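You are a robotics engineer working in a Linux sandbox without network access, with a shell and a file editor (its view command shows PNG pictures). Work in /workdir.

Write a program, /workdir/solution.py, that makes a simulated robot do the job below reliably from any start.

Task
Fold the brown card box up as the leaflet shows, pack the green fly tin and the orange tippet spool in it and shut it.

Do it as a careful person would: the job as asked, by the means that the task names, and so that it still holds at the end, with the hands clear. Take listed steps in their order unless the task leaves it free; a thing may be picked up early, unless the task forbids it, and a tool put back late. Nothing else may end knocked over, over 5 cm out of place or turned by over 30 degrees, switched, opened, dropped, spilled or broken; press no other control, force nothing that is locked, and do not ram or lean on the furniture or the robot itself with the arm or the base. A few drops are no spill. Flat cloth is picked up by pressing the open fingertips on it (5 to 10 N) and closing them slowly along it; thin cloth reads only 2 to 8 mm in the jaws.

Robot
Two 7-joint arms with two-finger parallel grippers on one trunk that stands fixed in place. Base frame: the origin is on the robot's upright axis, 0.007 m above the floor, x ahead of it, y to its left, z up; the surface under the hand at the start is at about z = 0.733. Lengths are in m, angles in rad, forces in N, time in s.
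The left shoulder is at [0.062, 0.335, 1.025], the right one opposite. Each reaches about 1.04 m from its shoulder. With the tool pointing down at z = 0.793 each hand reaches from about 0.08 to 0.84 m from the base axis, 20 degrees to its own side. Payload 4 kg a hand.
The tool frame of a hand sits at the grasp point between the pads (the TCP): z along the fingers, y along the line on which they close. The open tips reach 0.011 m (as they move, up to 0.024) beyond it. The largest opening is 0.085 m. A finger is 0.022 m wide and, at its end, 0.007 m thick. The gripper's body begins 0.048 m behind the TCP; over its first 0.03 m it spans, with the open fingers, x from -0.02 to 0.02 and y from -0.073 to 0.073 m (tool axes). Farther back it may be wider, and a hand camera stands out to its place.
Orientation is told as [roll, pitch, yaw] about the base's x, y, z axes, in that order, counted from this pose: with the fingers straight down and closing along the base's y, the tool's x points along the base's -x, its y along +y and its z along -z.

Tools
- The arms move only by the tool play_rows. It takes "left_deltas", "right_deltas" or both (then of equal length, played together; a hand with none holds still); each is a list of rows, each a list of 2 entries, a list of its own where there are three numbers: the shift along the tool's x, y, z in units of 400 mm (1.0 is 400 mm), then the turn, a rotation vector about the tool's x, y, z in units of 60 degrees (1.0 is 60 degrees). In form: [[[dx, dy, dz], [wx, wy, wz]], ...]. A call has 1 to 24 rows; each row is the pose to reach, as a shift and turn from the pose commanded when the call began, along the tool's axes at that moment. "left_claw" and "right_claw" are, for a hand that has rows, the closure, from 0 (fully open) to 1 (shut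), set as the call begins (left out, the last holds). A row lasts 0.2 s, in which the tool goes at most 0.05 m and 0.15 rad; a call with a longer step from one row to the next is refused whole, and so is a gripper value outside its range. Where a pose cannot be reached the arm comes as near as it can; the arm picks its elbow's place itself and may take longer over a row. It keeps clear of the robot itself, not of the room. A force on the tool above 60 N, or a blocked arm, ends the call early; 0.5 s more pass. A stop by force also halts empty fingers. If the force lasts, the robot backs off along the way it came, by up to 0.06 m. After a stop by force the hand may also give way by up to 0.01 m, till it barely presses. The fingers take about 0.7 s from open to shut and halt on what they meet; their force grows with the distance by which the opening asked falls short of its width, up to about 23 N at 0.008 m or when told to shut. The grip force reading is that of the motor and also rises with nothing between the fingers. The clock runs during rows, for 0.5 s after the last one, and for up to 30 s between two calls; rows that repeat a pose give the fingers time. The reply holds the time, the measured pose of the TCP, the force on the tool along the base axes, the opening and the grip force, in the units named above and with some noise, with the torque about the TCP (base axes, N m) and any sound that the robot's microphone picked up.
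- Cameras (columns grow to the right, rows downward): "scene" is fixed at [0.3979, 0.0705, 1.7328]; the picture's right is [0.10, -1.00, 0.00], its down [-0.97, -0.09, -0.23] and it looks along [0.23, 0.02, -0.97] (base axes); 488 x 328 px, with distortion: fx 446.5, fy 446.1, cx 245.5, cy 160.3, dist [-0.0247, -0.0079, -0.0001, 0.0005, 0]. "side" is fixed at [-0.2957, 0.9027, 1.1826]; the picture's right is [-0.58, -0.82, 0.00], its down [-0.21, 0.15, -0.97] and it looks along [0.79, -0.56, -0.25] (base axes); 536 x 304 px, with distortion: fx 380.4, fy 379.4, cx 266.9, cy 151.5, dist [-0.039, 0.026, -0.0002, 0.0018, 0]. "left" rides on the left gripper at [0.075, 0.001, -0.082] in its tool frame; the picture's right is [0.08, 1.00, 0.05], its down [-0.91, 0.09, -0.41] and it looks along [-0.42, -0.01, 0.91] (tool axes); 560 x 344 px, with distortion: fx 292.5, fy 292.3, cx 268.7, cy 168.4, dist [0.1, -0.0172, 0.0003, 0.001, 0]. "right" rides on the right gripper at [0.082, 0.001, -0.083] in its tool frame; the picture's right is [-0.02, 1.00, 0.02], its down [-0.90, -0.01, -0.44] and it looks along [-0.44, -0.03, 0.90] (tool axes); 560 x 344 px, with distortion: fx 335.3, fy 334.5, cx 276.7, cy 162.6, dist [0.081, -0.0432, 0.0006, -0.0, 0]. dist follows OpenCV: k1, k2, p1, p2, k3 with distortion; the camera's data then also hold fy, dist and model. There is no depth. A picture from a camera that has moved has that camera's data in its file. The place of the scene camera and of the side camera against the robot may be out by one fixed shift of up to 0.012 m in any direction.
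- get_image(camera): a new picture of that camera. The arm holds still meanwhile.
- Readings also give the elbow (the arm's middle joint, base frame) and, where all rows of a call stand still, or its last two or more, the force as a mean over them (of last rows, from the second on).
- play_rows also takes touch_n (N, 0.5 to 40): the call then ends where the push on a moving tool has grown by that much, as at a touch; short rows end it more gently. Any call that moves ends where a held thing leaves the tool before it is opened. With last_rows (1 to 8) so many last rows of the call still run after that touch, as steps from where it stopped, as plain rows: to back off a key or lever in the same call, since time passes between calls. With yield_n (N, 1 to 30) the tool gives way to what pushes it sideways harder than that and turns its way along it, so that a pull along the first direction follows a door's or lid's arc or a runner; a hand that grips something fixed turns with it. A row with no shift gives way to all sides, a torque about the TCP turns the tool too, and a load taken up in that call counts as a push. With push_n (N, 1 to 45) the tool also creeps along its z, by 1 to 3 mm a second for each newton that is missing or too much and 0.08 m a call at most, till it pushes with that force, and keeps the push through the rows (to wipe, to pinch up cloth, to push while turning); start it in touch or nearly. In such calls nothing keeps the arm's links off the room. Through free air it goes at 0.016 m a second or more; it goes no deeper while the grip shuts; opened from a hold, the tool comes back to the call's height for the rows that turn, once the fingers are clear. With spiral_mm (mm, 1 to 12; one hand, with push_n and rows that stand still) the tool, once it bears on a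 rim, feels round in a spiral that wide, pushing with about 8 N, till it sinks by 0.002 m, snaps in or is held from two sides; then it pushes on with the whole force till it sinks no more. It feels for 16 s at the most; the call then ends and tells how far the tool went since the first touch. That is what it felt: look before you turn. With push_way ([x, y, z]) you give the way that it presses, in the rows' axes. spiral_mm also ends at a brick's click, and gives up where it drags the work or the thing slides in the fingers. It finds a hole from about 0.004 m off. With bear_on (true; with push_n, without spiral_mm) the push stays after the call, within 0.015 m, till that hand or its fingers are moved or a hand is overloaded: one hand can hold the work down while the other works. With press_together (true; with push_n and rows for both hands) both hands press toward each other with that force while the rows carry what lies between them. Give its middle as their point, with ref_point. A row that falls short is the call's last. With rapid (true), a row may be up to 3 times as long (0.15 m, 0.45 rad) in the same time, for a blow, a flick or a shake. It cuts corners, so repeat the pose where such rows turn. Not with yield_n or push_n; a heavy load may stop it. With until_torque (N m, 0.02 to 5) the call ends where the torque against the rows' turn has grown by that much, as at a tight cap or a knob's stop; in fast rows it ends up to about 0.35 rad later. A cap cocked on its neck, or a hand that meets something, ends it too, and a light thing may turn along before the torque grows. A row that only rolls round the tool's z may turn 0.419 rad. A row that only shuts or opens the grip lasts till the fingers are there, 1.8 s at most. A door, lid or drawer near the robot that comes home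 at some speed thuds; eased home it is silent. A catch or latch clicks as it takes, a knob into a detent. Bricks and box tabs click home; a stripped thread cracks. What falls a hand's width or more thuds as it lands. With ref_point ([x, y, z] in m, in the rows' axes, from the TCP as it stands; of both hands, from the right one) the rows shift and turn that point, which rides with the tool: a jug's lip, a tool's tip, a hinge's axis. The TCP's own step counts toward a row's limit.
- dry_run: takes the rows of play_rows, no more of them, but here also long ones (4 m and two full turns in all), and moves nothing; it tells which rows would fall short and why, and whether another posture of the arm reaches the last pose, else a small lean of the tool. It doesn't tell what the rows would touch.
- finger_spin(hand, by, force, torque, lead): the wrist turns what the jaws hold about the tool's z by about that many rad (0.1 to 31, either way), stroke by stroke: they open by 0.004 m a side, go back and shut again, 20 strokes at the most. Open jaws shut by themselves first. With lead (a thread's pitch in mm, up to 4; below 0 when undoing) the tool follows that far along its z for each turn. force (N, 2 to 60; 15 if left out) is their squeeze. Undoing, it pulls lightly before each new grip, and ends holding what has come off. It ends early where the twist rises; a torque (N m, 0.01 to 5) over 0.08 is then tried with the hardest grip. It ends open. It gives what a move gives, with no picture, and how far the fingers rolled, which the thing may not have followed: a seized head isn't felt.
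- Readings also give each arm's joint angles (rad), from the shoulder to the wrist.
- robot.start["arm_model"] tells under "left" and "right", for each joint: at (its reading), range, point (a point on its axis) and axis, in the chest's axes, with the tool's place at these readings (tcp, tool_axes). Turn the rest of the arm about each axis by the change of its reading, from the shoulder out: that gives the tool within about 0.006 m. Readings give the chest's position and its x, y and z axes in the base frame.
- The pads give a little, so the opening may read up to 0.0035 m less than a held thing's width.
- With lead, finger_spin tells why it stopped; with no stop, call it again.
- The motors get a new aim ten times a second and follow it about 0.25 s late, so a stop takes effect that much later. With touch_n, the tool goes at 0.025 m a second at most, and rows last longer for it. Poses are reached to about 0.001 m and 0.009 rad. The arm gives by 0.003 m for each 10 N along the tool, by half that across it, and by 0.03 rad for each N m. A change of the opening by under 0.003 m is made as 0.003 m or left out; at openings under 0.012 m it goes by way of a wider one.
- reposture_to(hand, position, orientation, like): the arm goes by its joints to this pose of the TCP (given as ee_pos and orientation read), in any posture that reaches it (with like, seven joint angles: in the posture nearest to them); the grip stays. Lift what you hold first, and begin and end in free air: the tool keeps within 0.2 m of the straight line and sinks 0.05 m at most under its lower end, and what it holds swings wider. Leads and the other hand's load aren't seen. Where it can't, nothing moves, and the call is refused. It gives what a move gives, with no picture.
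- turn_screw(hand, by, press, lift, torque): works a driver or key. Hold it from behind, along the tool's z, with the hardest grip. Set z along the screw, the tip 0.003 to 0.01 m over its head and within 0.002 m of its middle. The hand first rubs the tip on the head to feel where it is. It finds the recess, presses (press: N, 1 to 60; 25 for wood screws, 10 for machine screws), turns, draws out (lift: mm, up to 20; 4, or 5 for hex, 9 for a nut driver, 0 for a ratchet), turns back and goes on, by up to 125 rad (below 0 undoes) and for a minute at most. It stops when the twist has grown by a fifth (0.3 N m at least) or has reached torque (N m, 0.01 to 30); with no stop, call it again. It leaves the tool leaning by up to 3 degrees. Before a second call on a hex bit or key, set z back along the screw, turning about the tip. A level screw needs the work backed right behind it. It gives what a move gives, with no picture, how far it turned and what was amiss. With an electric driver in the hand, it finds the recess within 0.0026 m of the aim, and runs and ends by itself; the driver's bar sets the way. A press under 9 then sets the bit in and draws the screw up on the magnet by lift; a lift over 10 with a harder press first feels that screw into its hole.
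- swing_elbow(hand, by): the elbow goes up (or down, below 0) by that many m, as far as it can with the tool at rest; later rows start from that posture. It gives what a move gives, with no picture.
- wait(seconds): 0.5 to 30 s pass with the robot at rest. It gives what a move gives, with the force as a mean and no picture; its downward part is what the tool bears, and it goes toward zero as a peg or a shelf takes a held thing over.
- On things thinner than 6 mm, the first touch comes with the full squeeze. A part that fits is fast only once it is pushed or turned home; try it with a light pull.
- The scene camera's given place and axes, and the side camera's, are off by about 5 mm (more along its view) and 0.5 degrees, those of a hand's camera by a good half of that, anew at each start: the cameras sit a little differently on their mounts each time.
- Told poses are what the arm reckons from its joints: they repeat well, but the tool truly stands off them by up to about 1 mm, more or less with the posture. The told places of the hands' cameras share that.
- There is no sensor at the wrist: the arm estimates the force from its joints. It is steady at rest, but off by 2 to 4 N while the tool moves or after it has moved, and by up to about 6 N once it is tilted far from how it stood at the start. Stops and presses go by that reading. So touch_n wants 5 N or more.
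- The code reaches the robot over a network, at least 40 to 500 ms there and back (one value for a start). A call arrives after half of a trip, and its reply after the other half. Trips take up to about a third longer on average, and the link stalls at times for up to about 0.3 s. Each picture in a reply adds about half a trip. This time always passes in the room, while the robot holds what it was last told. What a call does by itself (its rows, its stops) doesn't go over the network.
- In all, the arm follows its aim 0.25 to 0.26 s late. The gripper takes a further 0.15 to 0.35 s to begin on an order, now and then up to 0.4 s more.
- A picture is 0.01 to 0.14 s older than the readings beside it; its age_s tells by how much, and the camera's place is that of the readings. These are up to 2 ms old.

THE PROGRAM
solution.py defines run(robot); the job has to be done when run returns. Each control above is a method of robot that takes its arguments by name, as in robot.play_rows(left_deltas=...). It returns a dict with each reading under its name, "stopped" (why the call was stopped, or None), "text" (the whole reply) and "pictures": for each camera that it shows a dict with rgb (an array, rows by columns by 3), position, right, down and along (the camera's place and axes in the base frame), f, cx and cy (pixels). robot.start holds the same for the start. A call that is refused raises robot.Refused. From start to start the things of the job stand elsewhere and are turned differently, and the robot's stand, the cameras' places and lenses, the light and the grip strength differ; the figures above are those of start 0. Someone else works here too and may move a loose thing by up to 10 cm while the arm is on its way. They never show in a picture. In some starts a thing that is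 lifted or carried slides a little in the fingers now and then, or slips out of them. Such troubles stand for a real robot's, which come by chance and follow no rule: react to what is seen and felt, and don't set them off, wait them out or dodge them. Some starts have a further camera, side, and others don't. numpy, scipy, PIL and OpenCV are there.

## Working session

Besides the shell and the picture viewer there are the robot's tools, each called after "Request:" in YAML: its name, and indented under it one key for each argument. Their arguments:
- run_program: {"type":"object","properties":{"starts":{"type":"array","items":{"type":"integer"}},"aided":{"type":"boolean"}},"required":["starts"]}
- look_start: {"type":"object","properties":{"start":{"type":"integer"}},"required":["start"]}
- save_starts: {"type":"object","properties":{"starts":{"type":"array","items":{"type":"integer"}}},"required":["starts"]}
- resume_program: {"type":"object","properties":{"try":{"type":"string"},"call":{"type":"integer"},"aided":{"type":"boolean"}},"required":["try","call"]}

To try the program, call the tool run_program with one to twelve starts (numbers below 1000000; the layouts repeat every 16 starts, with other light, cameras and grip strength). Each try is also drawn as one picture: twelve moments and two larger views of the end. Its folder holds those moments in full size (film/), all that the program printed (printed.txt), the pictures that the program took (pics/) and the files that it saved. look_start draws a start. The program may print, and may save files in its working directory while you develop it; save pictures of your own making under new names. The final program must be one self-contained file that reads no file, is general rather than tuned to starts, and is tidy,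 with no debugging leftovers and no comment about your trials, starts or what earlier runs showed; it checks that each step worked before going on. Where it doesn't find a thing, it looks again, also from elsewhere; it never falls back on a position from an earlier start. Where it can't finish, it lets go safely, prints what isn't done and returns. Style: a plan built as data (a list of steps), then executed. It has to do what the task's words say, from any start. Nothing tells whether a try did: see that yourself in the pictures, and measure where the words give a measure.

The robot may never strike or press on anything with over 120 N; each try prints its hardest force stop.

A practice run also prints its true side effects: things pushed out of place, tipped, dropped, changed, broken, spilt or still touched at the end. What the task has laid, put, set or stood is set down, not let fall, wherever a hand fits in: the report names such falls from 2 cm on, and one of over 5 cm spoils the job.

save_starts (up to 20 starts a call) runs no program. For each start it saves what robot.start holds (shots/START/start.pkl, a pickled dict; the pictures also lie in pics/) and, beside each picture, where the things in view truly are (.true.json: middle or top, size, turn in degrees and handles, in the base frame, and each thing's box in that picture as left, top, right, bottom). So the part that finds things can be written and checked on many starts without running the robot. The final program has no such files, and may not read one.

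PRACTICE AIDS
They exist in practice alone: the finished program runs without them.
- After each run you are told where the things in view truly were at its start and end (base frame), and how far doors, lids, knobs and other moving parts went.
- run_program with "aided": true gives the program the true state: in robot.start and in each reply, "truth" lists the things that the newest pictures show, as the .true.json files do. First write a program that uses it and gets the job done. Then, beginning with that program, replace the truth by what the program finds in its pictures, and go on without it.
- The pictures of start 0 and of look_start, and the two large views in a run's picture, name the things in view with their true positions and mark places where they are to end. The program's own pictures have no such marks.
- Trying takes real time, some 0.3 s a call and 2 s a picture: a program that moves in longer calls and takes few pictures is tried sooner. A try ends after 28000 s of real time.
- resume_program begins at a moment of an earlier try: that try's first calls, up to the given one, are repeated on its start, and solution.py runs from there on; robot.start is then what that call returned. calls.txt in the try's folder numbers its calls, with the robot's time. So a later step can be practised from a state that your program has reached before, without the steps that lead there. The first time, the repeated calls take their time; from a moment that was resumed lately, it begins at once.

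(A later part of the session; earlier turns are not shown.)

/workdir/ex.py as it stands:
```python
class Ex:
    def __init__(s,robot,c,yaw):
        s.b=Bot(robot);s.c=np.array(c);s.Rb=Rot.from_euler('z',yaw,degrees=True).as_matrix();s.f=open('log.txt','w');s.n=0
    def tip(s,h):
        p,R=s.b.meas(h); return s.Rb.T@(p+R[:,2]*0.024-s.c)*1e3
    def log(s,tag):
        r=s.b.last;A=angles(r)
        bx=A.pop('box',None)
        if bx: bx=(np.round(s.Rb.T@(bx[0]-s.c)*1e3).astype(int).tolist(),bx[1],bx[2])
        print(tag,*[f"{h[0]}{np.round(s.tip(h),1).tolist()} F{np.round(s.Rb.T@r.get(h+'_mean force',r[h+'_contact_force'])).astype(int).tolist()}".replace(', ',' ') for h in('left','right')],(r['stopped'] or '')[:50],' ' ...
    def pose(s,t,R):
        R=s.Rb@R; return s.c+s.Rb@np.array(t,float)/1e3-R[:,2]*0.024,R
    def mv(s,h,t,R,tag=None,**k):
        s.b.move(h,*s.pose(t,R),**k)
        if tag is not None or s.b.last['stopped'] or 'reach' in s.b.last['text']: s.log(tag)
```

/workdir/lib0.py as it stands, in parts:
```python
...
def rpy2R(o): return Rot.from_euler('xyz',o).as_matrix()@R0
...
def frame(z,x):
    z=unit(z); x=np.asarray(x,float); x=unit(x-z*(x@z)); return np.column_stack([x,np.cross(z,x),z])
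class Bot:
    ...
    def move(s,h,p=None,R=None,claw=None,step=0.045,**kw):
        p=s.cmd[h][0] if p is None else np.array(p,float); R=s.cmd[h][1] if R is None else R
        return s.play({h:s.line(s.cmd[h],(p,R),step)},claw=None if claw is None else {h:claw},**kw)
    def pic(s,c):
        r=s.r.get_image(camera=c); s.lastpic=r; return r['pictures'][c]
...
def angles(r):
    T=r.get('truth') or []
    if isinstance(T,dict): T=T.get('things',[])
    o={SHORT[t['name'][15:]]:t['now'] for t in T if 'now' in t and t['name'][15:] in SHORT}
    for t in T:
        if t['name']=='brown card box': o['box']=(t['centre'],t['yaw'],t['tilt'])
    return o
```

Request:
run_program:
  starts: [0]
  aided: true

```text
start 0: the program ran to its end; ended at 75 s after 36 calls; force stops 0; side effects: swap box is still touched; picture: runs/006_start0/film.png
truly, at the start (base frame, m): brown card box middle [0.609, 0.14, 0.734], turned -155.0 degrees; green fly tin middle [0.649, 0.463, 0.741], turned 33.0 degrees; brown card box inside top [0.61, 0.138, 0.736], turned -155.0 degrees; orange tippet spool middle [0.712, -0.156, 0.741], turned -63.0 degrees; brown card box right lid wing middle [0.59, -0.07, 0.734], turned to 0.0 degrees (shut 90.0, open 0.0); brown card box right back ear middle [0.54, 0.007, 0.734], turned to 0.0 degrees (shut 90.0, open 0.0); brown card box inner wall middle [0.543, 0.278, 0.734], turned to -0.0 degrees (shut 90.0, open 0.0); brown card box wall top middle [0.556, 0.251, 0.734], turned to -0.0 degrees (shut 90.0, open 0.0); brown card box lid middle [0.685, -0.021, 0.734], turned to -0.0 degrees (shut 90.0, open 0.0); brown card box lid flap middle [0.721, -0.095, 0.734], turned to -0.0 degrees (shut 90.0, open 0.0); brown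 card box left front ear middle [0.678, 0.272, 0.734], turned to -0.0 degrees (shut 90.0, open 0.0); brown card box front wall middle [0.569, 0.223, 0.734], turned to -0.0 degrees (shut 90.0, open 0.0); brown card box right side middle [0.501, 0.089, 0.734], turned to -0.0 degrees (shut 90.0, open 0.0); brown card box back wall middle [0.648, 0.057, 0.734], turned to -0.0 degrees (shut 90.0, open 0.0); brown card box left side middle [0.716, 0.191, 0.734], turned to -0.0 degrees (shut 90.0, open 0.0); brown card box right front ear middle [0.463, 0.17, 0.734], turned to -0.0 degrees (shut 90.0, open 0.0)
truly, at the end (base frame, m): brown card box middle [0.611, 0.14, 0.734], turned -154.0 degrees; green fly tin middle [0.649, 0.463, 0.741], turned 33.0 degrees; brown card box inside top [0.612, 0.139, 0.736], turned -154.0 degrees; orange tippet spool middle [0.712, -0.156, 0.741], turned -63.0 degrees; brown card box right side middle [0.504, 0.089, 0.734], turned to 0.3 degrees (shut 90.0, open 0.0); brown card box front wall middle [0.571, 0.223, 0.734], turned to 0.0 degrees (shut 90.0, open 0.0); brown card box right back ear middle [0.543, 0.008, 0.734], turned to 0.0 degrees (shut 90.0, open 0.0); brown card box wall top middle [0.558, 0.251, 0.734], turned to -0.0 degrees (shut 90.0, open 0.0); brown card box back wall middle [0.651, 0.057, 0.734], turned to 0.0 degrees (shut 90.0, open 0.0); brown card box right front ear middle [0.465, 0.17, 0.734], turned to 0.0 degrees (shut 90.0, open 0.0); brown card box left side middle [0.719, 0.192, 0.734], turned to 0.0 degrees (shut 90.0, open 0.0); brown card box inner wall middle [0.545, 0.278, 0.734], turned to -0.0 degrees (shut 90.0, open 0.0); brown card box left front ear middle [0.68, 0.273, 0.734], turned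 to 0.0 degrees (shut 90.0, open 0.0); brown card box left back ear middle [0.757, 0.11, 0.734], turned to 0.0 degrees (shut 90.0, open 0.0); brown card box right lid wing middle [0.593, -0.07, 0.734], turned to 0.0 degrees (shut 90.0, open 0.0); brown card box lid middle [0.688, -0.021, 0.734], turned to -0.0 degrees (shut 90.0, open 0.0)
truly, parts that move: brown card box right lid wing turns from 90 (shut) to 0 (open) degrees: 0 at the start, 0 to 0 on the way, 0 at the end; brown card box right back ear turns from 90 (shut) to 0 (open) degrees: 0 at the start, 0 to 0 on the way, 0 at the end; brown card box inner wall turns from 90 (shut) to 0 (open) degrees: -0 at the start, -0 to -0 on the way, -0 at the end; brown card box wall top turns from 90 (shut) to 0 (open) degrees: -0 at the start, -0 to -0 on the way, -0 at the end; brown card box lid turns from 90 (shut) to 0 (open) degrees: -0 at the start, -0 to -0 on the way, -0 at the end; brown card box lid flap turns from 90 (shut) to 0 (open) degrees: -0 at the start, -0 to -0 on the way, -0 at the end; brown card box left front ear turns from 90 (shut) to 0 (open) degrees: -0 at the start, -0 to -0 on the way, 0 at the end; brown card box front wall turns from 90 (shut) to 0 (open) degrees: -0 at the start, -0 to -0 on the way, 0 at the end
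```

```bash
cd /workdir; ./L
```

```text
press l[9.9 -9.0 6.1] F[2 0 12] r[311.3 283.7 192.9] F[-1 0 0]   ([0 0 1] -155.0 0)
x158 l[9.9 -8.9 6.1] F[2 0 12] r[158.3 10.0 0.9] F[1 0 0]   ([0 0 1] -155.0 0)
x157 l[9.8 -8.8 6.1] F[2 0 12] r[157.4 10.5 0.8] F[2 0 -1]   ([0 0 1] -155.0 0)
x156 l[9.5 -8.9 6.1] F[1 0 11] r[156.8 10.2 0.8] F[3 1 -1]   ([0 0 1] -155.0 0)
x155 l[8.5 -8.8 5.9] F[0 1 10] r[155.5 10.5 0.8] F[5 0 -1]   ([-1 0 1] -154.0 0)
x154 l[8.0 -8.6 5.9] F[-1 1 10] r[155.0 10.4 0.8] F[4 1 -1]   ([-2 1 1] -154.0 0)
a5 l[7.9 -8.5 6.3] F[-1 1 10] r[152.9 10.5 6.0] F[0 0 -1]   ([-2 1 1] -154.0 0)
a10 l[7.9 -8.5 6.3] F[-1 1 10] r[153.2 10.2 10.4] F[-1 0 -2]   ([-2 1 1] -154.0 0)
a20 l[7.9 -8.5 6.3] F[-1 1 10] r[150.6 10.4 18.9] F[-1 0 -4]   ([-2 1 1] -154.0 0)
a30 l[7.9 -8.5 6.3] F[-1 1 10] r[147.3 10.2 27.6] F[-1 -1 -2]   ([-2 1 1] -154.0 0)
a40 l[7.9 -8.5 6.3] F[-1 1 10] r[141.6 10.2 34.1] F[0 0 -2]   ([-2 1 1] -154.0 0)
a50 l[7.9 -8.5 6.3] F[-1 1 10] r[136.0 10.2 40.9] F[0 1 -1]   ([-2 1 1] -154.0 0)
x125 l[7.9 -8.5 6.3] F[-1 1 10] r[124.8 10.4 30.1] F[0 -1 -1]   ([-2 1 1] -154.0 0)
x135 l[7.9 -8.5 6.3] F[-1 1 10] r[134.7 10.5 29.8] F[-1 1 0]   ([-2 1 1] -154.0 0)
x150 l[7.9 -8.5 6.3] F[-1 1 10] r[149.8 10.4 30.0] F[0 0 -2]   ([-2 1 1] -154.0 0)
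x115 l[7.9 -8.5 6.3] F[-1 1 10] r[115.1 9.5 29.3] F[1 1 -1]   ([-2 1 1] -154.0 0)
x104 l[7.9 -8.5 6.3] F[-1 1 10] r[104.3 10.1 29.9] F[0 0 -2]   ([-2 1 1] -154.0 0)
x125 l[7.9 -8.5 6.3] F[-1 1 10] r[124.7 10.6 30.6] F[-2 0 -1]   ([-2 1 1] -154.0 0)
x140 l[7.9 -8.5 6.3] F[-1 1 10] r[139.6 10.5 30.3] F[-2 -1 -2]   ([-2 1 1] -154.0 0)
x104 l[7.9 -8.5 6.3] F[-1 1 10] r[103.6 9.8 30.2] F[-1 0 -3]   ([-2 1 1] -154.0 0)
x95 l[7.9 -8.5 6.3] F[-1 1 10] r[95.0 9.8 29.4] F[0 -1 0]   ([-2 1 1] -154.0 0)
x90 l[7.9 -8.5 6.3] F[-1 1 10] r[89.7 10.4 30.4] F[0 0 -2]   ([-2 1 1] -154.0 0)
x140 l[7.9 -8.5 6.3] F[-1 1 10] r[139.4 10.8 30.5] F[-1 1 -2]   ([-2 1 1] -154.0 0)
x80 l[7.9 -8.5 6.3] F[-1 1 10] r[80.3 10.5 29.8] F[-1 -1 0]   ([-2 1 1] -154.0 0)
x70 l[7.9 -8.4 6.3] F[-2 1 10] r[70.9 10.0 30.1] F[3 2 -1]   ([-2 1 1] -154.0 0)
x140 l[8.0 -8.4 6.3] F[-1 1 10] r[139.3 10.6 30.7] F[-2 1 -1]   ([-2 1 1] -154.0 0)
w5 l[8.0 -8.4 6.3] F[-1 1 10] r[139.8 10.3 30.6] F[-3 1 -1]   ([-2 1 1] -154.0 0)
w20 l[8.0 -8.4 6.3] F[-1 1 10] r[139.8 10.3 30.6] F[-3 1 -1]   ([-2 1 1] -154.0 0)
```

```bash
cd /workdir; sed -i 's/f.{k}={v:.0f}. for k,v in sorted(A.items()) if abs(v)>0.5/f"{k}={v:.1f}" for k,v in sorted(A.items()) if abs(v)>0.05/' ex.py; cat > e1.py <<'E'
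def run(robot):
    e=Ex(robot,[0.6088,0.1398,0.733],-154.55);b=e.b;mv=e.mv;log=e.log
    print(sorted(angles(robot.start)),file=e.f)
    b.move('left',[0.45,0.55,0.95],rpy2R([0,0,-1.2]),claw=1)
    b.move('right',[0.45,-0.35,0.95],rpy2R([0,0,0.8]),claw=1)
    b.pic('scene')
    print(sorted(angles(b.lastpic)),file=e.f)
    RL=frame([0.15,0.35,-1],[-0.3,-1,0]);RR=frame([0,0,-1],[1,0,0])
    mv('left',[10,-5,60],RL);mv('left',[10,-5,15],RL)
    print(sorted(angles(b.last)),file=e.f)
    mv('left',[10,-5,-6],RL,'press',step=0.003)
    mv('right',[165,0,80],RR);mv('right',[165,0,10],RR);mv('right',[165,0,0],RR,step=0.003)
    for x in (158,156,154,152): mv('right',[x,0,0],RR,'x%g'%x)
    rad=152-11-91.5
    for a in (1,2,3,4,5,7,10,15,20,30,40,50):
        mv('right',[91.5+11+rad*np.cos(np.radians(a)),0,rad*np.sin(np.radians(a))],RR,'a%g'%a,step=0.002)
    for x in (125,135,150,115,104,125,140,104,95,90,140,80,140):
        mv('right',[x,10,30],RR,'x%g'%x,step=0.005)
    b.last=robot.wait(seconds=5);log('w5')
    b.last=robot.wait(seconds=10);log('w10')
E
cat lib0.py ex.py e1.py > solution.py
```

```text
(no output)
```

Request:
run_program:
  starts: [0]
  aided: true

```text
start 0: the program ran to its end; ended at 71 s after 40 calls; force stops 0; side effects: swap box is still touched; picture: runs/007_start0/film.png
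truly, at the start (base frame, m): brown card box middle [0.609, 0.14, 0.734], turned -155.0 degrees; green fly tin middle [0.649, 0.463, 0.741], turned 33.0 degrees; brown card box inside top [0.61, 0.138, 0.736], turned -155.0 degrees; orange tippet spool middle [0.712, -0.156, 0.741], turned -63.0 degrees; brown card box right lid wing middle [0.59, -0.07, 0.734], turned to 0.0 degrees (shut 90.0, open 0.0); brown card box right back ear middle [0.54, 0.007, 0.734], turned to 0.0 degrees (shut 90.0, open 0.0); brown card box inner wall middle [0.543, 0.278, 0.734], turned to -0.0 degrees (shut 90.0, open 0.0); brown card box wall top middle [0.556, 0.251, 0.734], turned to -0.0 degrees (shut 90.0, open 0.0); brown card box lid middle [0.685, -0.021, 0.734], turned to -0.0 degrees (shut 90.0, open 0.0); brown card box lid flap middle [0.721, -0.095, 0.734], turned to -0.0 degrees (shut 90.0, open 0.0); brown card box left front ear middle [0.678, 0.272, 0.734], turned to -0.0 degrees (shut 90.0, open 0.0); brown card box front wall middle [0.569, 0.223, 0.734], turned to -0.0 degrees (shut 90.0, open 0.0); brown card box right side middle [0.501, 0.089, 0.734], turned to -0.0 degrees (shut 90.0, open 0.0); brown card box back wall middle [0.648, 0.057, 0.734], turned to -0.0 degrees (shut 90.0, open 0.0); brown card box left side middle [0.716, 0.191, 0.734], turned to -0.0 degrees (shut 90.0, open 0.0); brown card box right front ear middle [0.463, 0.17, 0.734], turned to -0.0 degrees (shut 90.0, open 0.0)
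truly, at the end (base frame, m): brown card box middle [0.612, 0.14, 0.734], turned -155.0 degrees; green fly tin middle [0.649, 0.463, 0.741], turned 33.0 degrees; brown card box inside top [0.613, 0.139, 0.736], turned -155.0 degrees; orange tippet spool middle [0.712, -0.156, 0.741], turned -63.0 degrees; brown card box right side middle [0.505, 0.089, 0.734], turned to 0.2 degrees (shut 90.0, open 0.0); brown card box front wall middle [0.573, 0.223, 0.734], turned to 0.0 degrees (shut 90.0, open 0.0); brown card box right back ear middle [0.543, 0.008, 0.734], turned to 0.0 degrees (shut 90.0, open 0.0); brown card box back wall middle [0.652, 0.057, 0.734], turned to 0.0 degrees (shut 90.0, open 0.0); brown card box wall top middle [0.56, 0.251, 0.734], turned to -0.0 degrees (shut 90.0, open 0.0); brown card box right front ear middle [0.466, 0.17, 0.734], turned to 0.0 degrees (shut 90.0, open 0.0); brown card box left side middle [0.72, 0.191, 0.734], turned to 0.0 degrees (shut 90.0, open 0.0); brown card box inner wall middle [0.547, 0.278, 0.734], turned to -0.0 degrees (shut 90.0, open 0.0); brown card box left front ear middle [0.681, 0.272, 0.734], turned to 0.0 degrees (shut 90.0, open 0.0); brown card box left back ear middle [0.758, 0.11, 0.734], turned to 0.0 degrees (shut 90.0, open 0.0); brown card box right lid wing middle [0.593, -0.07, 0.734], turned to 0.0 degrees (shut 90.0, open 0.0); brown card box lid middle [0.689, -0.021, 0.734], turned to -0.0 degrees (shut 90.0, open 0.0)
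truly, parts that move: brown card box right lid wing turns from 90 (shut) to 0 (open) degrees: 0 at the start, 0 to 0 on the way, 0 at the end; brown card box right back ear turns from 90 (shut) to 0 (open) degrees: 0 at the start, 0 to 0 on the way, 0 at the end; brown card box inner wall turns from 90 (shut) to 0 (open) degrees: -0 at the start, -0 to -0 on the way, -0 at the end; brown card box wall top turns from 90 (shut) to 0 (open) degrees: -0 at the start, -0 to -0 on the way, -0 at the end; brown card box lid turns from 90 (shut) to 0 (open) degrees: -0 at the start, -0 to -0 on the way, -0 at the end; brown card box lid flap turns from 90 (shut) to 0 (open) degrees: -0 at the start, -0 to -0 on the way, -0 at the end; brown card box left front ear turns from 90 (shut) to 0 (open) degrees: -0 at the start, -0 to -0 on the way, 0 at the end; brown card box front wall turns from 90 (shut) to 0 (open) degrees: -0 at the start, -0 to -0 on the way, 0 at the end
```

```bash
cd /workdir; ./L
```

```text
['BW', 'FL', 'FW', 'IW', 'LFE', 'LID', 'LS', 'RBE', 'RFE', 'RS', 'RW', 'WT', 'box']
['FL', 'FW', 'IW', 'LFE', 'RBE', 'RFE', 'RW', 'WT', 'box']
['BW', 'FW', 'IW', 'LBE', 'LFE', 'LID', 'LS', 'RBE', 'RFE', 'RS', 'RW', 'WT', 'box']
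press l[9.5 -4.4 5.9] F[5 -4 21] r[354.7 373.9 193.4] F[0 -1 -1]   ([0 0 1] -155.0 0)
x158 l[9.3 -4.3 5.9] F[3 -3 21] r[158.2 -0.1 0.2] F[0 0 0]   ([0 0 1] -155.0 0)
x156 l[9.3 -4.3 5.9] F[3 -3 20] r[156.9 0.1 0.3] F[2 0 1]   ([0 0 1] -155.0 0)
x154 l[8.3 -3.9 5.7] F[2 -2 20] r[156.0 -0.1 0.1] F[4 -1 0]   ([-1 0 1] -155.0 0)
x152 l[6.9 -3.9 6.0] F[1 -1 19] r[154.3 0.0 0.1] F[7 1 1]   ([-3 1 1] -155.0 0)
a1 l[6.9 -3.9 6.0] F[1 -1 19] r[154.3 0.0 0.2] F[6 2 -1]  RS=0.1 ([-3 1 1] -155.0 0)
a2 l[6.9 -3.9 6.0] F[1 -1 19] r[154.0 0.0 0.8] F[5 1 -1]  RS=1.1 ([-3 1 1] -155.0 0)
a3 l[6.8 -3.8 6.0] F[1 -1 19] r[154.0 0.0 0.8] F[5 1 -1]  RS=1.2 ([-3 1 1] -155.0 0)
a4 l[6.8 -3.8 6.0] F[1 -1 19] r[154.2 0.0 2.2] F[5 2 -2]  RS=2.2 ([-3 1 1] -155.0 0)
a5 l[6.8 -3.8 6.0] F[1 -1 19] r[154.2 0.0 2.9] F[6 1 -2]  RS=3.1 ([-3 1 1] -155.0 0)
a7 l[6.8 -3.8 6.0] F[0 -1 19] r[153.9 0.2 4.5] F[6 1 -4]  RS=4.8 ([-3 1 1] -155.0 0)
a10 l[6.7 -3.8 6.0] F[0 -1 19] r[153.8 0.1 7.0] F[3 -1 -4]  RS=7.2 ([-3 1 1] -155.0 0)
a15 l[6.7 -3.8 6.0] F[1 -1 19] r[150.1 0.6 13.7] F[-2 -1 -3]  RS=0.2 ([-3 1 1] -155.0 0)
a20 l[6.7 -3.8 6.0] F[1 -1 19] r[149.2 0.4 16.9] F[0 -1 -1]  RS=0.2 ([-3 1 1] -155.0 0)
a30 l[6.7 -3.8 6.0] F[0 -1 19] r[144.9 0.3 25.4] F[1 -1 -3]  RS=0.2 ([-3 1 1] -155.0 0)
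a40 l[6.7 -3.8 6.0] F[0 -1 19] r[140.4 0.2 32.0] F[0 -1 0]  RS=0.2 ([-3 1 1] -155.0 0)
a50 l[6.7 -3.8 6.0] F[0 -1 19] r[134.0 0.4 38.3] F[0 -1 -1]  RS=0.2 ([-3 1 1] -155.0 0)
x125 l[6.7 -3.8 6.0] F[1 -1 19] r[124.7 11.0 30.2] F[-1 0 0]  RS=0.2 ([-3 1 1] -155.0 0)
x135 l[6.8 -3.7 6.0] F[0 -1 19] r[134.8 10.6 30.1] F[0 1 -2]  RS=0.2 ([-3 1 1] -155.0 0)
x150 l[6.8 -3.7 6.0] F[1 -1 19] r[149.7 10.8 30.2] F[-1 0 -1]  RS=0.2 ([-3 1 1] -155.0 0)
x115 l[6.8 -3.7 6.0] F[1 -1 19] r[115.3 10.4 30.1] F[2 1 0]  RS=0.2 ([-3 1 1] -155.0 0)
x104 l[6.7 -3.6 6.0] F[1 -1 19] r[104.2 9.9 30.4] F[0 0 -2]  RS=0.2 ([-3 1 1] -155.0 0)
x125 l[6.7 -3.6 6.0] F[0 -1 19] r[125.3 10.9 30.7] F[-1 -1 -2]  RS=0.2 ([-3 1 1] -155.0 0)
x140 l[6.7 -3.6 6.0] F[0 -1 18] r[140.3 10.7 30.6] F[-1 0 0]  RS=0.2 ([-3 1 1] -155.0 0)
x104 l[6.7 -3.6 6.0] F[0 0 19] r[104.2 10.2 30.2] F[0 1 0]  RS=0.2 ([-3 1 1] -155.0 0)
x95 l[6.7 -3.6 6.0] F[1 -1 19] r[95.3 9.8 30.1] F[0 -1 0]  RS=0.2 ([-3 1 1] -155.0 0)
x90 l[6.7 -3.6 6.0] F[0 -1 19] r[90.5 10.3 29.9] F[2 0 -1]  RS=0.2 ([-3 1 1] -155.0 0)
x140 l[6.7 -3.5 6.0] F[1 -1 18] r[140.3 10.6 30.8] F[-2 0 2]  RS=0.2 ([-3 1 1] -155.0 0)
x80 l[6.7 -3.5 6.0] F[0 0 19] r[80.4 10.2 30.1] F[-1 0 -1]  RS=0.2 ([-3 1 1] -155.0 0)
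x140 l[6.7 -3.5 6.0] F[0 0 19] r[140.0 10.9 30.7] F[-1 0 1]  RS=0.2 ([-3 1 1] -155.0 0)
w5 l[6.6 -3.5 6.0] F[0 0 19] r[139.9 10.6 30.6] F[-1 0 1]  RS=0.2 ([-3 1 1] -155.0 0)
w10 l[6.6 -3.4 6.0] F[0 0 19] r[139.9 10.6 30.6] F[-1 0 1]  RS=0.2 ([-3 1 1] -155.0 0)
```

```bash
cd /workdir; cat > e1.py <<'E'
def run(robot):
    e=Ex(robot,[0.6088,0.1398,0.733],-154.55);b=e.b;mv=e.mv;log=e.log
    b.move('left',[0.45,0.55,0.95],rpy2R([0,0,-1.2]),claw=1)
    b.move('right',[0.45,-0.35,0.95],rpy2R([0,0,0.8]),claw=1)
    RL=frame([0.15,0.35,-1],[-0.3,-1,0]);RR=frame([0,0,-1],[1,0,0])
    mv('left',[10,-5,60],RL);mv('left',[10,-5,15],RL)
    mv('left',[10,-5,-14],RL,'press',step=0.003)
    mv('right',[165,0,80],RR);mv('right',[165,0,10],RR);mv('right',[165,0,-1.5],RR,step=0.003)
    for x in (158,152,149,146): mv('right',[x,0,-1.5],RR,'x%g'%x,step=0.003)
    rad=55
    for a in (2,5,7,9,11,13,15,17,20,25,30,40,50):
        k=11.5 if a<21 else max(2,11.5-(a-20)*0.4)
        mv('right',[91.5+11-k+rad*np.cos(np.radians(a)),0,-1.5+rad*np.sin(np.radians(a))],RR,'a%g'%a,step=0.002)
    for x in (125,135,150,115,104,125,140,104,95,90,140,80,140):
        mv('right',[x,10,30],RR,'x%g'%x,step=0.005)
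    b.last=robot.wait(seconds=5);log('w5')
    b.last=robot.wait(seconds=10);log('w10')
E
cat lib0.py ex.py e1.py > solution.py
```

```text
(no output)
```

Request:
run_program:
  starts: [0]
  aided: true

```text
start 0: the program ran to its end; ended at 73 s after 40 calls; force stops 0; side effects: swap box is still touched; picture: runs/008_start0/film.png
truly, at the start (base frame, m): brown card box middle [0.609, 0.14, 0.734], turned -155.0 degrees; green fly tin middle [0.649, 0.463, 0.741], turned 33.0 degrees; brown card box inside top [0.61, 0.138, 0.736], turned -155.0 degrees; orange tippet spool middle [0.712, -0.156, 0.741], turned -63.0 degrees; brown card box right lid wing middle [0.59, -0.07, 0.734], turned to 0.0 degrees (shut 90.0, open 0.0); brown card box right back ear middle [0.54, 0.007, 0.734], turned to 0.0 degrees (shut 90.0, open 0.0); brown card box inner wall middle [0.543, 0.278, 0.734], turned to -0.0 degrees (shut 90.0, open 0.0); brown card box wall top middle [0.556, 0.251, 0.734], turned to -0.0 degrees (shut 90.0, open 0.0); brown card box lid middle [0.685, -0.021, 0.734], turned to -0.0 degrees (shut 90.0, open 0.0); brown card box lid flap middle [0.721, -0.095, 0.734], turned to -0.0 degrees (shut 90.0, open 0.0); brown card box left front ear middle [0.678, 0.272, 0.734], turned to -0.0 degrees (shut 90.0, open 0.0); brown card box front wall middle [0.569, 0.223, 0.734], turned to -0.0 degrees (shut 90.0, open 0.0); brown card box right side middle [0.501, 0.089, 0.734], turned to -0.0 degrees (shut 90.0, open 0.0); brown card box back wall middle [0.648, 0.057, 0.734], turned to -0.0 degrees (shut 90.0, open 0.0); brown card box left side middle [0.716, 0.191, 0.734], turned to -0.0 degrees (shut 90.0, open 0.0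); brown card box right front ear middle [0.463, 0.17, 0.734], turned to -0.0 degrees (shut 90.0, open 0.0)
truly, at the end (base frame, m): brown card box middle [0.616, 0.14, 0.734], turned -155.0 degrees; green fly tin middle [0.649, 0.463, 0.741], turned 33.0 degrees; brown card box inside top [0.616, 0.139, 0.736], turned -155.0 degrees; orange tippet spool middle [0.712, -0.156, 0.741], turned -63.0 degrees; brown card box right side middle [0.508, 0.09, 0.736], turned to 3.1 degrees (shut 90.0, open 0.0); brown card box front wall middle [0.576, 0.223, 0.734], turned to 0.0 degrees (shut 90.0, open 0.0); brown card box right back ear middle [0.546, 0.008, 0.736], turned to 0.0 degrees (shut 90.0, open 0.0); brown card box back wall middle [0.655, 0.057, 0.734], turned to 0.0 degrees (shut 90.0, open 0.0); brown card box wall top middle [0.563, 0.251, 0.734], turned to -0.0 degrees (shut 90.0, open 0.0); brown card box right front ear middle [0.47, 0.171, 0.736], turned to 0.0 degrees (shut 90.0, open 0.0); brown card box left side middle [0.723, 0.191, 0.734], turned to 0.0 degrees (shut 90.0, open 0.0); brown card box inner wall middle [0.55, 0.279, 0.734], turned to -0.0 degrees (shut 90.0, open 0.0); brown card box left front ear middle [0.685, 0.272, 0.734], turned to 0.0 degrees (shut 90.0, open 0.0); brown card box left back ear middle [0.762, 0.109, 0.734], turned to 0.0 degrees (shut 90.0, open 0.0); brown card box right lid wing middle [0.596, -0.069, 0.734], turned to 0.0 degrees (shut 90.0, open 0.0); brown card box lid middle [0.691, -0.021, 0.734], turned to -0.0 degrees (shut 90.0, open 0.0)
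truly, parts that move: brown card box right lid wing turns from 90 (shut) to 0 (open) degrees: 0 at the start, 0 to 0 on the way, 0 at the end; brown card box right back ear turns from 90 (shut) to 0 (open) degrees: 0 at the start, 0 to 0 on the way, 0 at the end; brown card box inner wall turns from 90 (shut) to 0 (open) degrees: -0 at the start, -0 to -0 on the way, -0 at the end; brown card box wall top turns from 90 (shut) to 0 (open) degrees: -0 at the start, -0 to -0 on the way, -0 at the end; brown card box lid turns from 90 (shut) to 0 (open) degrees: -0 at the start, -0 to -0 on the way, -0 at the end; brown card box lid flap turns from 90 (shut) to 0 (open) degrees: -0 at the start, -0 to -0 on the way, -0 at the end; brown card box left front ear turns from 90 (shut) to 0 (open) degrees: -0 at the start, -0 to -0 on the way, 0 at the end; brown card box front wall turns from 90 (shut) to 0 (open) degrees: -0 at the start, -0 to -0 on the way, 0 at the end
```

```bash
cd /workdir; ./L
```

```text
press l[9.7 -4.3 5.7] F[8 -7 34] r[354.8 373.8 193.3] F[0 1 0]   ([0 0 1] -155.0 0)
x158 l[9.5 -4.0 5.7] F[7 -6 34] r[158.9 -0.1 -0.9] F[1 1 1]   ([-1 0 1] -155.0 0)
x152 l[8.7 -3.5 5.9] F[6 -5 34] r[156.0 0.3 -0.6] F[8 0 2]   ([-1 0 1] -155.0 0)
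x149 l[7.1 -3.1 5.8] F[4 -4 32] r[154.5 0.6 -0.4] F[10 3 4]   ([-3 1 1] -155.0 0)
x146 l[5.0 -2.9 6.0] F[2 -3 31] r[152.5 0.0 -0.5] F[12 3 5]   ([-5 2 1] -155.0 0)
a2 l[5.0 -2.9 6.0] F[2 -3 31] r[152.4 -0.0 -0.5] F[11 2 2]   ([-5 2 1] -155.0 0)
a5 l[4.9 -2.8 6.0] F[2 -3 31] r[151.9 0.4 0.9] F[9 2 -2]  RS=1.2 ([-5 1 1] -155.0 0)
a7 l[4.8 -2.8 6.0] F[2 -3 31] r[152.1 0.6 2.2] F[9 1 -1]  RS=2.8 ([-5 1 1] -155.0 0)
a9 l[4.7 -2.7 6.0] F[2 -3 31] r[151.8 0.4 4.0] F[9 1 -2]  RS=4.6 ([-5 1 1] -155.0 0)
a11 l[4.7 -2.7 6.0] F[2 -3 31] r[151.4 -0.0 6.7] F[9 1 -3]  RS=7.2 ([-5 1 1] -155.0 0)
a13 l[4.7 -2.7 6.0] F[1 -3 31] r[151.2 0.2 8.2] F[9 0 -4]  RS=9.1 ([-5 1 1] -155.0 0)
a15 l[4.5 -2.4 5.8] F[1 -3 31] r[150.7 0.2 9.7] F[11 0 -3]  RS=10.5 ([-6 2 1] -155.0 0)
a17 l[4.2 -2.4 5.8] F[1 -2 31] r[150.1 0.5 11.5] F[9 1 -3]  RS=12.5 ([-6 2 1] -155.0 0)
a20 l[4.1 -2.3 5.8] F[1 -2 31] r[149.4 0.4 14.3] F[8 0 -3]  RS=15.2 ([-6 2 1] -155.0 0)
a25 l[4.1 -2.3 5.8] F[1 -2 31] r[143.0 0.5 22.0] F[0 0 -2]  RS=3.1 ([-6 2 1] -155.0 0)
a30 l[4.1 -2.3 5.8] F[1 -2 31] r[143.0 0.4 26.5] F[-2 0 -2]  RS=3.1 ([-6 2 1] -155.0 0)
a40 l[4.1 -2.3 5.8] F[1 -2 31] r[141.7 0.3 34.3] F[0 1 -1]  RS=3.1 ([-6 2 1] -155.0 0)
a50 l[4.0 -2.3 5.8] F[1 -2 31] r[136.3 0.3 41.0] F[-1 -1 -2]  RS=3.1 ([-6 2 1] -155.0 0)
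x125 l[4.1 -2.2 5.9] F[1 -2 31] r[125.4 10.7 30.7] F[-1 0 0]  RS=3.1 ([-6 2 1] -155.0 0)
x135 l[4.1 -2.2 5.9] F[1 -2 31] r[135.0 10.8 30.0] F[-1 0 -1]  RS=3.1 ([-6 2 1] -155.0 0)
x150 l[4.1 -2.2 5.9] F[1 -2 31] r[149.6 10.1 30.1] F[-2 0 -1]  RS=3.1 ([-6 2 1] -155.0 0)
x115 l[4.1 -2.2 5.9] F[1 -2 31] r[115.3 10.1 30.2] F[1 1 -1]  RS=3.1 ([-6 2 1] -155.0 0)
x104 l[4.1 -2.2 5.9] F[1 -2 31] r[104.1 9.7 30.0] F[0 0 -2]  RS=3.1 ([-6 2 1] -155.0 0)
x125 l[4.1 -2.1 5.9] F[1 -2 31] r[125.1 10.7 30.7] F[-1 2 0]  RS=3.1 ([-6 2 1] -155.0 0)
x140 l[4.1 -2.1 5.9] F[1 -2 31] r[140.0 10.6 30.6] F[-1 0 -1]  RS=3.1 ([-6 2 1] -155.0 0)
x104 l[3.9 -2.1 6.0] F[1 -2 31] r[104.3 10.0 30.6] F[0 0 -1]  RS=3.1 ([-6 2 1] -155.0 0)
x95 l[3.9 -2.1 6.0] F[1 -2 31] r[95.6 10.4 30.2] F[0 0 -1]  RS=3.1 ([-6 2 1] -155.0 0)
x90 l[3.9 -2.1 6.0] F[1 -2 31] r[90.5 10.7 30.5] F[1 0 -1]  RS=3.1 ([-6 2 1] -155.0 0)
x140 l[3.9 -2.0 6.0] F[1 -2 31] r[140.5 10.2 29.8] F[-2 0 0]  RS=3.1 ([-6 2 1] -155.0 0)
x80 l[3.9 -2.0 6.0] F[1 -2 30] r[80.7 10.4 29.8] F[0 0 -2]  RS=3.1 ([-6 2 1] -155.0 0)
x140 l[3.9 -2.0 6.0] F[1 -2 31] r[139.9 10.9 29.8] F[-1 1 -1]  RS=3.1 ([-6 2 1] -155.0 0)
w5 l[3.9 -1.8 6.0] F[1 -2 31] r[140.0 10.7 29.6] F[-2 1 -1]  RS=3.1 ([-6 2 1] -155.0 0)
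w10 l[3.9 -1.7 5.9] F[1 -2 31] r[139.9 10.6 29.6] F[-2 1 -1]  RS=3.1 ([-7 3 1] -155.0 0)
```

```bash
cd /workdir; cat > e1.py <<'E'
def run(robot):
    e=Ex(robot,[0.6088,0.1398,0.733],-154.55);b=e.b;mv=e.mv;log=e.log
    b.move('left',[0.45,0.55,0.95],rpy2R([0,0,-1.2]),claw=1)
    b.move('right',[0.45,-0.35,0.95],rpy2R([0,0,0.8]),claw=1)
    RL=frame([0.15,0.35,-1],[-0.3,-1,0]);RR=frame([0,0,-1],[1,0,0])
    mv('left',[-20,-5,60],RL);mv('left',[-20,-5,15],RL)
    mv('left',[-20,-5,-14],RL,'press',step=0.003)
    mv('right',[165,0,80],RR);mv('right',[165,0,10],RR);mv('right',[165,0,-1.5],RR,step=0.003)
    for x in (158,147): mv('right',[x,0,-1.5],RR,'x%g'%x,step=0.003)
    mv('left',[-8,-7,-14],RL,'counter',step=0.003)
    rad=55
    for a in (5,10,15,20,25,30,35,40,45):
        r=rad-11
        mv('right',[91.5+11+r*np.cos(np.radians(a)),0,-1.5+(rad-4)*np.sin(np.radians(a))],RR,'a%g'%a,step=0.005)
    mv('left',[-20,-5,-14],RL,'uncounter',step=0.003)
    mv('right',[160,0,40],RR,'off')
    for x in (160,125,150,104,140,95,140,88,140,80,140,70,140):
        mv('right',[x,0,30],RR,'x%g'%x,step=0.01)
    b.last=robot.wait(seconds=5);log('w5')
    b.last=robot.wait(seconds=10);log('w10')
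E
cat lib0.py ex.py e1.py > solution.py
```

```text
(no output)
```

Request:
run_program:
  starts: [0]
  aided: true

```text
start 0: the program ran to its end; ended at 71 s after 37 calls; force stops 0; side effects: swap box is still touched; picture: runs/009_start0/film.png
truly, at the start (base frame, m): brown card box middle [0.609, 0.14, 0.734], turned -155.0 degrees; green fly tin middle [0.649, 0.463, 0.741], turned 33.0 degrees; brown card box inside top [0.61, 0.138, 0.736], turned -155.0 degrees; orange tippet spool middle [0.712, -0.156, 0.741], turned -63.0 degrees; brown card box right lid wing middle [0.59, -0.07, 0.734], turned to 0.0 degrees (shut 90.0, open 0.0); brown card box right back ear middle [0.54, 0.007, 0.734], turned to 0.0 degrees (shut 90.0, open 0.0); brown card box inner wall middle [0.543, 0.278, 0.734], turned to -0.0 degrees (shut 90.0, open 0.0); brown card box wall top middle [0.556, 0.251, 0.734], turned to -0.0 degrees (shut 90.0, open 0.0); brown card box lid middle [0.685, -0.021, 0.734], turned to -0.0 degrees (shut 90.0, open 0.0); brown card box lid flap middle [0.721, -0.095, 0.734], turned to -0.0 degrees (shut 90.0, open 0.0); brown card box left front ear middle [0.678, 0.272, 0.734], turned to -0.0 degrees (shut 90.0, open 0.0); brown card box front wall middle [0.569, 0.223, 0.734], turned to -0.0 degrees (shut 90.0, open 0.0); brown card box right side middle [0.501, 0.089, 0.734], turned to -0.0 degrees (shut 90.0, open 0.0); brown card box back wall middle [0.648, 0.057, 0.734], turned to -0.0 degrees (shut 90.0, open 0.0); brown card box left side middle [0.716, 0.191, 0.734], turned to -0.0 degrees (shut 90.0, open 0.0); brown card box right front ear middle [0.463, 0.17, 0.734], turned to -0.0 degrees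 (shut 90.0, open 0.0)
truly, at the end (base frame, m): brown card box middle [0.617, 0.141, 0.734], turned -155.0 degrees; green fly tin middle [0.649, 0.463, 0.741], turned 33.0 degrees; brown card box inside top [0.618, 0.139, 0.736], turned -155.0 degrees; orange tippet spool middle [0.712, -0.156, 0.741], turned -63.0 degrees; brown card box right side middle [0.51, 0.091, 0.742], turned to 16.7 degrees (shut 90.0, open 0.0); brown card box front wall middle [0.578, 0.224, 0.734], turned to 0.0 degrees (shut 90.0, open 0.0); brown card box left side middle [0.725, 0.191, 0.734], turned to 0.0 degrees (shut 90.0, open 0.0); brown card box right front ear middle [0.472, 0.173, 0.742], turned to 0.0 degrees (shut 90.0, open 0.0); brown card box right back ear middle [0.548, 0.009, 0.742], turned to 0.0 degrees (shut 90.0, open 0.0); brown card box back wall middle [0.656, 0.058, 0.734], turned to 0.0 degrees (shut 90.0, open 0.0); brown card box wall top middle [0.565, 0.252, 0.734], turned to -0.0 degrees (shut 90.0, open 0.0); brown card box left front ear middle [0.687, 0.273, 0.734], turned to 0.0 degrees (shut 90.0, open 0.0); brown card box left back ear middle [0.763, 0.109, 0.734], turned to 0.0 degrees (shut 90.0, open 0.0); brown card box inner wall middle [0.552, 0.28, 0.734], turned to -0.0 degrees (shut 90.0, open 0.0); brown card box right lid wing middle [0.596, -0.069, 0.734], turned to 0.0 degrees (shut 90.0, open 0.0); brown card box lid middle [0.692, -0.021, 0.734], turned to -0.0 degrees (shut 90.0, open 0.0)
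truly, parts that move: brown card box right lid wing turns from 90 (shut) to 0 (open) degrees: 0 at the start, 0 to 0 on the way, 0 at the end; brown card box right back ear turns from 90 (shut) to 0 (open) degrees: 0 at the start, 0 to 0 on the way, 0 at the end; brown card box inner wall turns from 90 (shut) to 0 (open) degrees: -0 at the start, -0 to -0 on the way, -0 at the end; brown card box wall top turns from 90 (shut) to 0 (open) degrees: -0 at the start, -0 to -0 on the way, -0 at the end; brown card box lid turns from 90 (shut) to 0 (open) degrees: -0 at the start, -0 to -0 on the way, -0 at the end; brown card box lid flap turns from 90 (shut) to 0 (open) degrees: -0 at the start, -0 to -0 on the way, -0 at the end; brown card box left front ear turns from 90 (shut) to 0 (open) degrees: -0 at the start, -0 to -0 on the way, 0 at the end; brown card box front wall turns from 90 (shut) to 0 (open) degrees: -0 at the start, -0 to -0 on the way, 0 at the end
```

```bash
cd /workdir; ./L
```

```text
press l[-21.1 -3.3 5.7] F[7 -5 32] r[355.0 373.8 193.4] F[-1 1 0]   ([-1 0 1] -155.0 0)
x158 l[-21.4 -2.9 5.7] F[6 -5 31] r[158.2 0.2 -0.9] F[0 0 3]   ([-1 1 1] -155.0 0)
x147 l[-25.6 -1.6 5.9] F[1 -1 28] r[152.6 -0.3 -0.6] F[13 2 8]   ([-5 2 1] -155.0 0)
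counter l[-23.6 -2.4 5.9] F[-12 4 21] r[152.5 -0.4 -0.6] F[13 2 8]   ([-5 2 1] -155.0 0)
a5 l[-23.2 -2.4 5.8] F[-11 4 22] r[152.5 -0.3 -0.6] F[10 1 1]   ([-5 2 1] -155.0 0)
a10 l[-23.2 -2.4 5.8] F[-11 4 22] r[152.3 -0.4 3.0] F[11 1 -3]  RS=3.6 ([-5 2 1] -155.0 0)
a15 l[-23.2 -2.4 5.8] F[-11 4 22] r[151.5 -0.7 7.6] F[12 2 -2]  RS=8.6 ([-5 2 1] -155.0 0)
a20 l[-23.1 -2.5 5.8] F[-11 4 22] r[151.1 -0.4 11.1] F[12 0 -3]  RS=12.2 ([-5 2 1] -155.0 0)
a25 l[-23.1 -2.5 5.8] F[-11 4 22] r[149.8 -0.3 15.9] F[14 2 -2]  RS=17.2 ([-5 2 1] -155.0 0)
a30 l[-23.1 -2.5 5.8] F[-11 4 22] r[148.0 -0.7 21.3] F[13 0 -1]  RS=23.1 ([-5 2 1] -155.0 0)
a35 l[-23.2 -2.6 5.8] F[-11 4 22] r[146.1 -0.5 25.3] F[14 0 2]  RS=28.0 ([-5 2 1] -155.0 0)
a40 l[-23.2 -2.6 5.8] F[-11 4 21] r[143.2 -0.6 30.5] F[13 1 3]  RS=34.2 ([-5 2 1] -155.0 0)
a45 l[-23.1 -2.6 5.8] F[-11 4 21] r[139.9 -0.2 35.1] F[15 2 4]  RS=40.3 ([-5 2 1] -155.0 0)
uncounter l[-25.2 -1.9 5.8] F[2 -3 27] r[137.6 -0.5 34.8] F[9 2 4]  RS=39.2 ([-7 2 1] -155.0 0)
off l[-25.2 -1.9 5.8] F[2 -3 27] r[159.7 0.8 39.2] F[-1 -1 0]  RS=16.8 ([-8 2 1] -155.0 0)
x160 l[-25.2 -1.9 5.8] F[2 -3 27] r[159.6 0.4 29.6] F[-1 1 0]  RS=16.8 ([-8 2 1] -155.0 0)
x125 l[-25.3 -1.9 5.8] F[2 -3 27] r[125.0 0.7 30.1] F[1 0 -1]  RS=16.8 ([-8 2 1] -155.0 0)
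x150 l[-25.3 -1.9 5.8] F[2 -3 27] r[149.6 -0.3 29.5] F[-1 1 -1]  RS=16.8 ([-8 2 1] -155.0 0)
x104 l[-25.3 -1.8 5.8] F[2 -3 27] r[104.7 -0.8 29.2] F[0 1 -1]  RS=16.8 ([-8 2 1] -155.0 0)
x140 l[-25.3 -1.8 5.8] F[2 -3 27] r[139.7 -0.1 29.4] F[-1 0 -1]  RS=16.8 ([-8 2 1] -155.0 0)
x95 l[-25.3 -1.8 5.8] F[2 -3 27] r[94.8 1.1 30.2] F[1 1 -1]  RS=16.8 ([-8 2 1] -155.0 0)
x140 l[-25.3 -1.8 5.8] F[2 -3 27] r[139.1 0.9 30.3] F[-1 0 0]  RS=16.8 ([-8 2 1] -155.0 0)
x88 l[-25.3 -1.8 5.8] F[2 -2 27] r[87.9 0.4 29.7] F[-1 0 -2]  RS=16.8 ([-8 2 1] -155.0 0)
x140 l[-25.3 -1.8 5.8] F[2 -3 27] r[138.9 1.0 29.7] F[-1 0 0]  RS=16.8 ([-8 2 1] -155.0 0)
x80 l[-25.3 -1.7 5.8] F[2 -2 27] r[79.8 1.1 29.6] F[-1 1 -1]  RS=16.7 ([-8 2 1] -155.0 0)
x140 l[-25.4 -1.6 5.8] F[2 -2 27] r[139.6 0.8 30.9] F[-3 -1 -1]  RS=16.7 ([-8 2 1] -155.0 0)
x70 l[-25.4 -1.6 5.8] F[2 -2 27] r[70.0 0.4 30.0] F[0 -1 -1]  RS=16.7 ([-8 2 1] -155.0 0)
x140 l[-25.4 -1.6 5.8] F[2 -2 27] r[139.2 1.2 30.3] F[-1 0 -2]  RS=16.7 ([-8 2 1] -155.0 0)
w5 l[-25.5 -1.5 5.8] F[2 -2 27] r[139.4 0.9 30.1] F[-1 0 -1]  RS=16.7 ([-8 2 1] -155.0 0)
w10 l[-25.6 -1.4 5.8] F[2 -2 27] r[139.4 0.9 30.1] F[-1 0 -1]  RS=16.7 ([-8 2 1] -155.0 0)
```

```bash
cd /workdir; cat > e1.py <<'E'
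def run(robot):
    e=Ex(robot,[0.6170,0.141,0.7323],-154.7);b=e.b;mv=e.mv;log=e.log
    RR=frame([0,0,-1],[1,0,0])
    log('start')
    mv('right',[165,0,30],RR);mv('right',[165,0,5],RR);mv('right',[156,0,5],RR)
    for x,z in ((150,14),(140,22),(125,30),(160,15),(140,22),(104,30),(140,30),(95,30),(140,30),(85,30),(140,30),(75,35),(130,35),(65,30),(65,65),(130,65),(130,40),(70,35),(60,20),(60,65),(130,65),(130,40),(70,35),(60,10),(60,65)):
        mv('right',[x,0,z],RR,'x%g'%x,step=0.01)
    b.last=robot.wait(seconds=5);log('w5')
    b.last=robot.wait(seconds=10);log('w10')
    mv('right',[130,0,65],RR);mv('right',[130,0,40],RR);mv('right',[70,0,35],RR);mv('right',[60,0,10],RR,'hold')
    b.last=robot.wait(seconds=20);log('w20')
    mv('right',[60,0,65],RR,'rel')
E
cat lib0.py ex.py e1.py > solution.py
```

```text
(no output)
```

Request:
resume_program:
  try: "009_start0"
  call: 22
  aided: true

```text
start 0: the program ran to its end; ended at 118 s after 36 calls; force stops 0; side effects: swap box is still touched; picture: runs/010_start0/film.png
truly, at the start (base frame, m): brown card box middle [0.609, 0.14, 0.734], turned -155.0 degrees; green fly tin middle [0.649, 0.463, 0.741], turned 33.0 degrees; brown card box inside top [0.61, 0.138, 0.736], turned -155.0 degrees; orange tippet spool middle [0.712, -0.156, 0.741], turned -63.0 degrees; brown card box right lid wing middle [0.59, -0.07, 0.734], turned to 0.0 degrees (shut 90.0, open 0.0); brown card box right back ear middle [0.54, 0.007, 0.734], turned to 0.0 degrees (shut 90.0, open 0.0); brown card box inner wall middle [0.543, 0.278, 0.734], turned to -0.0 degrees (shut 90.0, open 0.0); brown card box wall top middle [0.556, 0.251, 0.734], turned to -0.0 degrees (shut 90.0, open 0.0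); brown card box lid middle [0.685, -0.021, 0.734], turned to -0.0 degrees (shut 90.0, open 0.0); brown card box lid flap middle [0.721, -0.095, 0.734], turned to -0.0 degrees (shut 90.0, open 0.0); brown card box left front ear middle [0.678, 0.272, 0.734], turned to -0.0 degrees (shut 90.0, open 0.0); brown card box front wall middle [0.569, 0.223, 0.734], turned to -0.0 degrees (shut 90.0, open 0.0); brown card box right side middle [0.501, 0.089, 0.734], turned to -0.0 degrees (shut 90.0, open 0.0); brown card box back wall middle [0.648, 0.057, 0.734], turned to -0.0 degrees (shut 90.0, open 0.0); brown card box left side middle [0.716, 0.191, 0.734], turned to -0.0 degrees (shut 90.0, open 0.0); brown card box right front ear middle [0.463, 0.17, 0.734], turned to -0.0 degrees (shut 90.0, open 0.0)
truly, at the end (base frame, m): brown card box middle [0.62, 0.142, 0.734], turned -155.0 degrees; green fly tin middle [0.649, 0.463, 0.741], turned 33.0 degrees; brown card box inside top [0.62, 0.14, 0.736], turned -155.0 degrees; orange tippet spool middle [0.712, -0.156, 0.741], turned -63.0 degrees; brown card box right side middle [0.539, 0.104, 0.762], turned to 95.6 degrees (shut 90.0, open 0.0); brown card box front wall middle [0.581, 0.225, 0.734], turned to 0.1 degrees (shut 90.0, open 0.0); brown card box left side middle [0.728, 0.192, 0.734], turned to 0.0 degrees (shut 90.0, open 0.0); brown card box right front ear middle [0.486, 0.171, 0.763], turned to -42.9 degrees (shut 90.0, open 0.0); brown card box back wall middle [0.658, 0.058, 0.734], turned to 0.0 degrees (shut 90.0, open 0.0); brown card box right back ear middle [0.555, 0.021, 0.763], turned to -42.8 degrees (shut 90.0, open 0.0); brown card box wall top middle [0.568, 0.253, 0.734], turned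 to -0.0 degrees (shut 90.0, open 0.0); brown card box left front ear middle [0.69, 0.273, 0.734], turned to 0.1 degrees (shut 90.0, open 0.0); brown card box inner wall middle [0.555, 0.281, 0.734], turned to -0.0 degrees (shut 90.0, open 0.0); brown card box left back ear middle [0.765, 0.11, 0.734], turned to 0.0 degrees (shut 90.0, open 0.0); brown card box lid middle [0.694, -0.02, 0.734], turned to -0.1 degrees (shut 90.0, open 0.0); brown card box right lid wing middle [0.598, -0.068, 0.734], turned to 0.0 degrees (shut 90.0, open 0.0)
truly, parts that move: brown card box right lid wing turns from 90 (shut) to 0 (open) degrees: 0 at the start, 0 to 0 on the way, 0 at the end; brown card box right back ear turns from 90 (shut) to 0 (open) degrees: 0 at the start, -75.1 to 0 on the way, -42.8 at the end; brown card box inner wall turns from 90 (shut) to 0 (open) degrees: -0 at the start, -0 to -0 on the way, -0 at the end; brown card box wall top turns from 90 (shut) to 0 (open) degrees: -0 at the start, -0 to -0 on the way, -0 at the end; brown card box lid turns from 90 (shut) to 0 (open) degrees: -0 at the start, -0.1 to -0 on the way, -0.1 at the end; brown card box lid flap turns from 90 (shut) to 0 (open) degrees: -0 at the start, -0 to -0 on the way, -0 at the end; brown card box left front ear turns from 90 (shut) to 0 (open) degrees: -0 at the start, -0 to 0.1 on the way, 0.1 at the end; brown card box front wall turns from 90 (shut) to 0 (open) degrees: -0 at the start, -0 to 0.1 on the way, 0.1 at the end
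```

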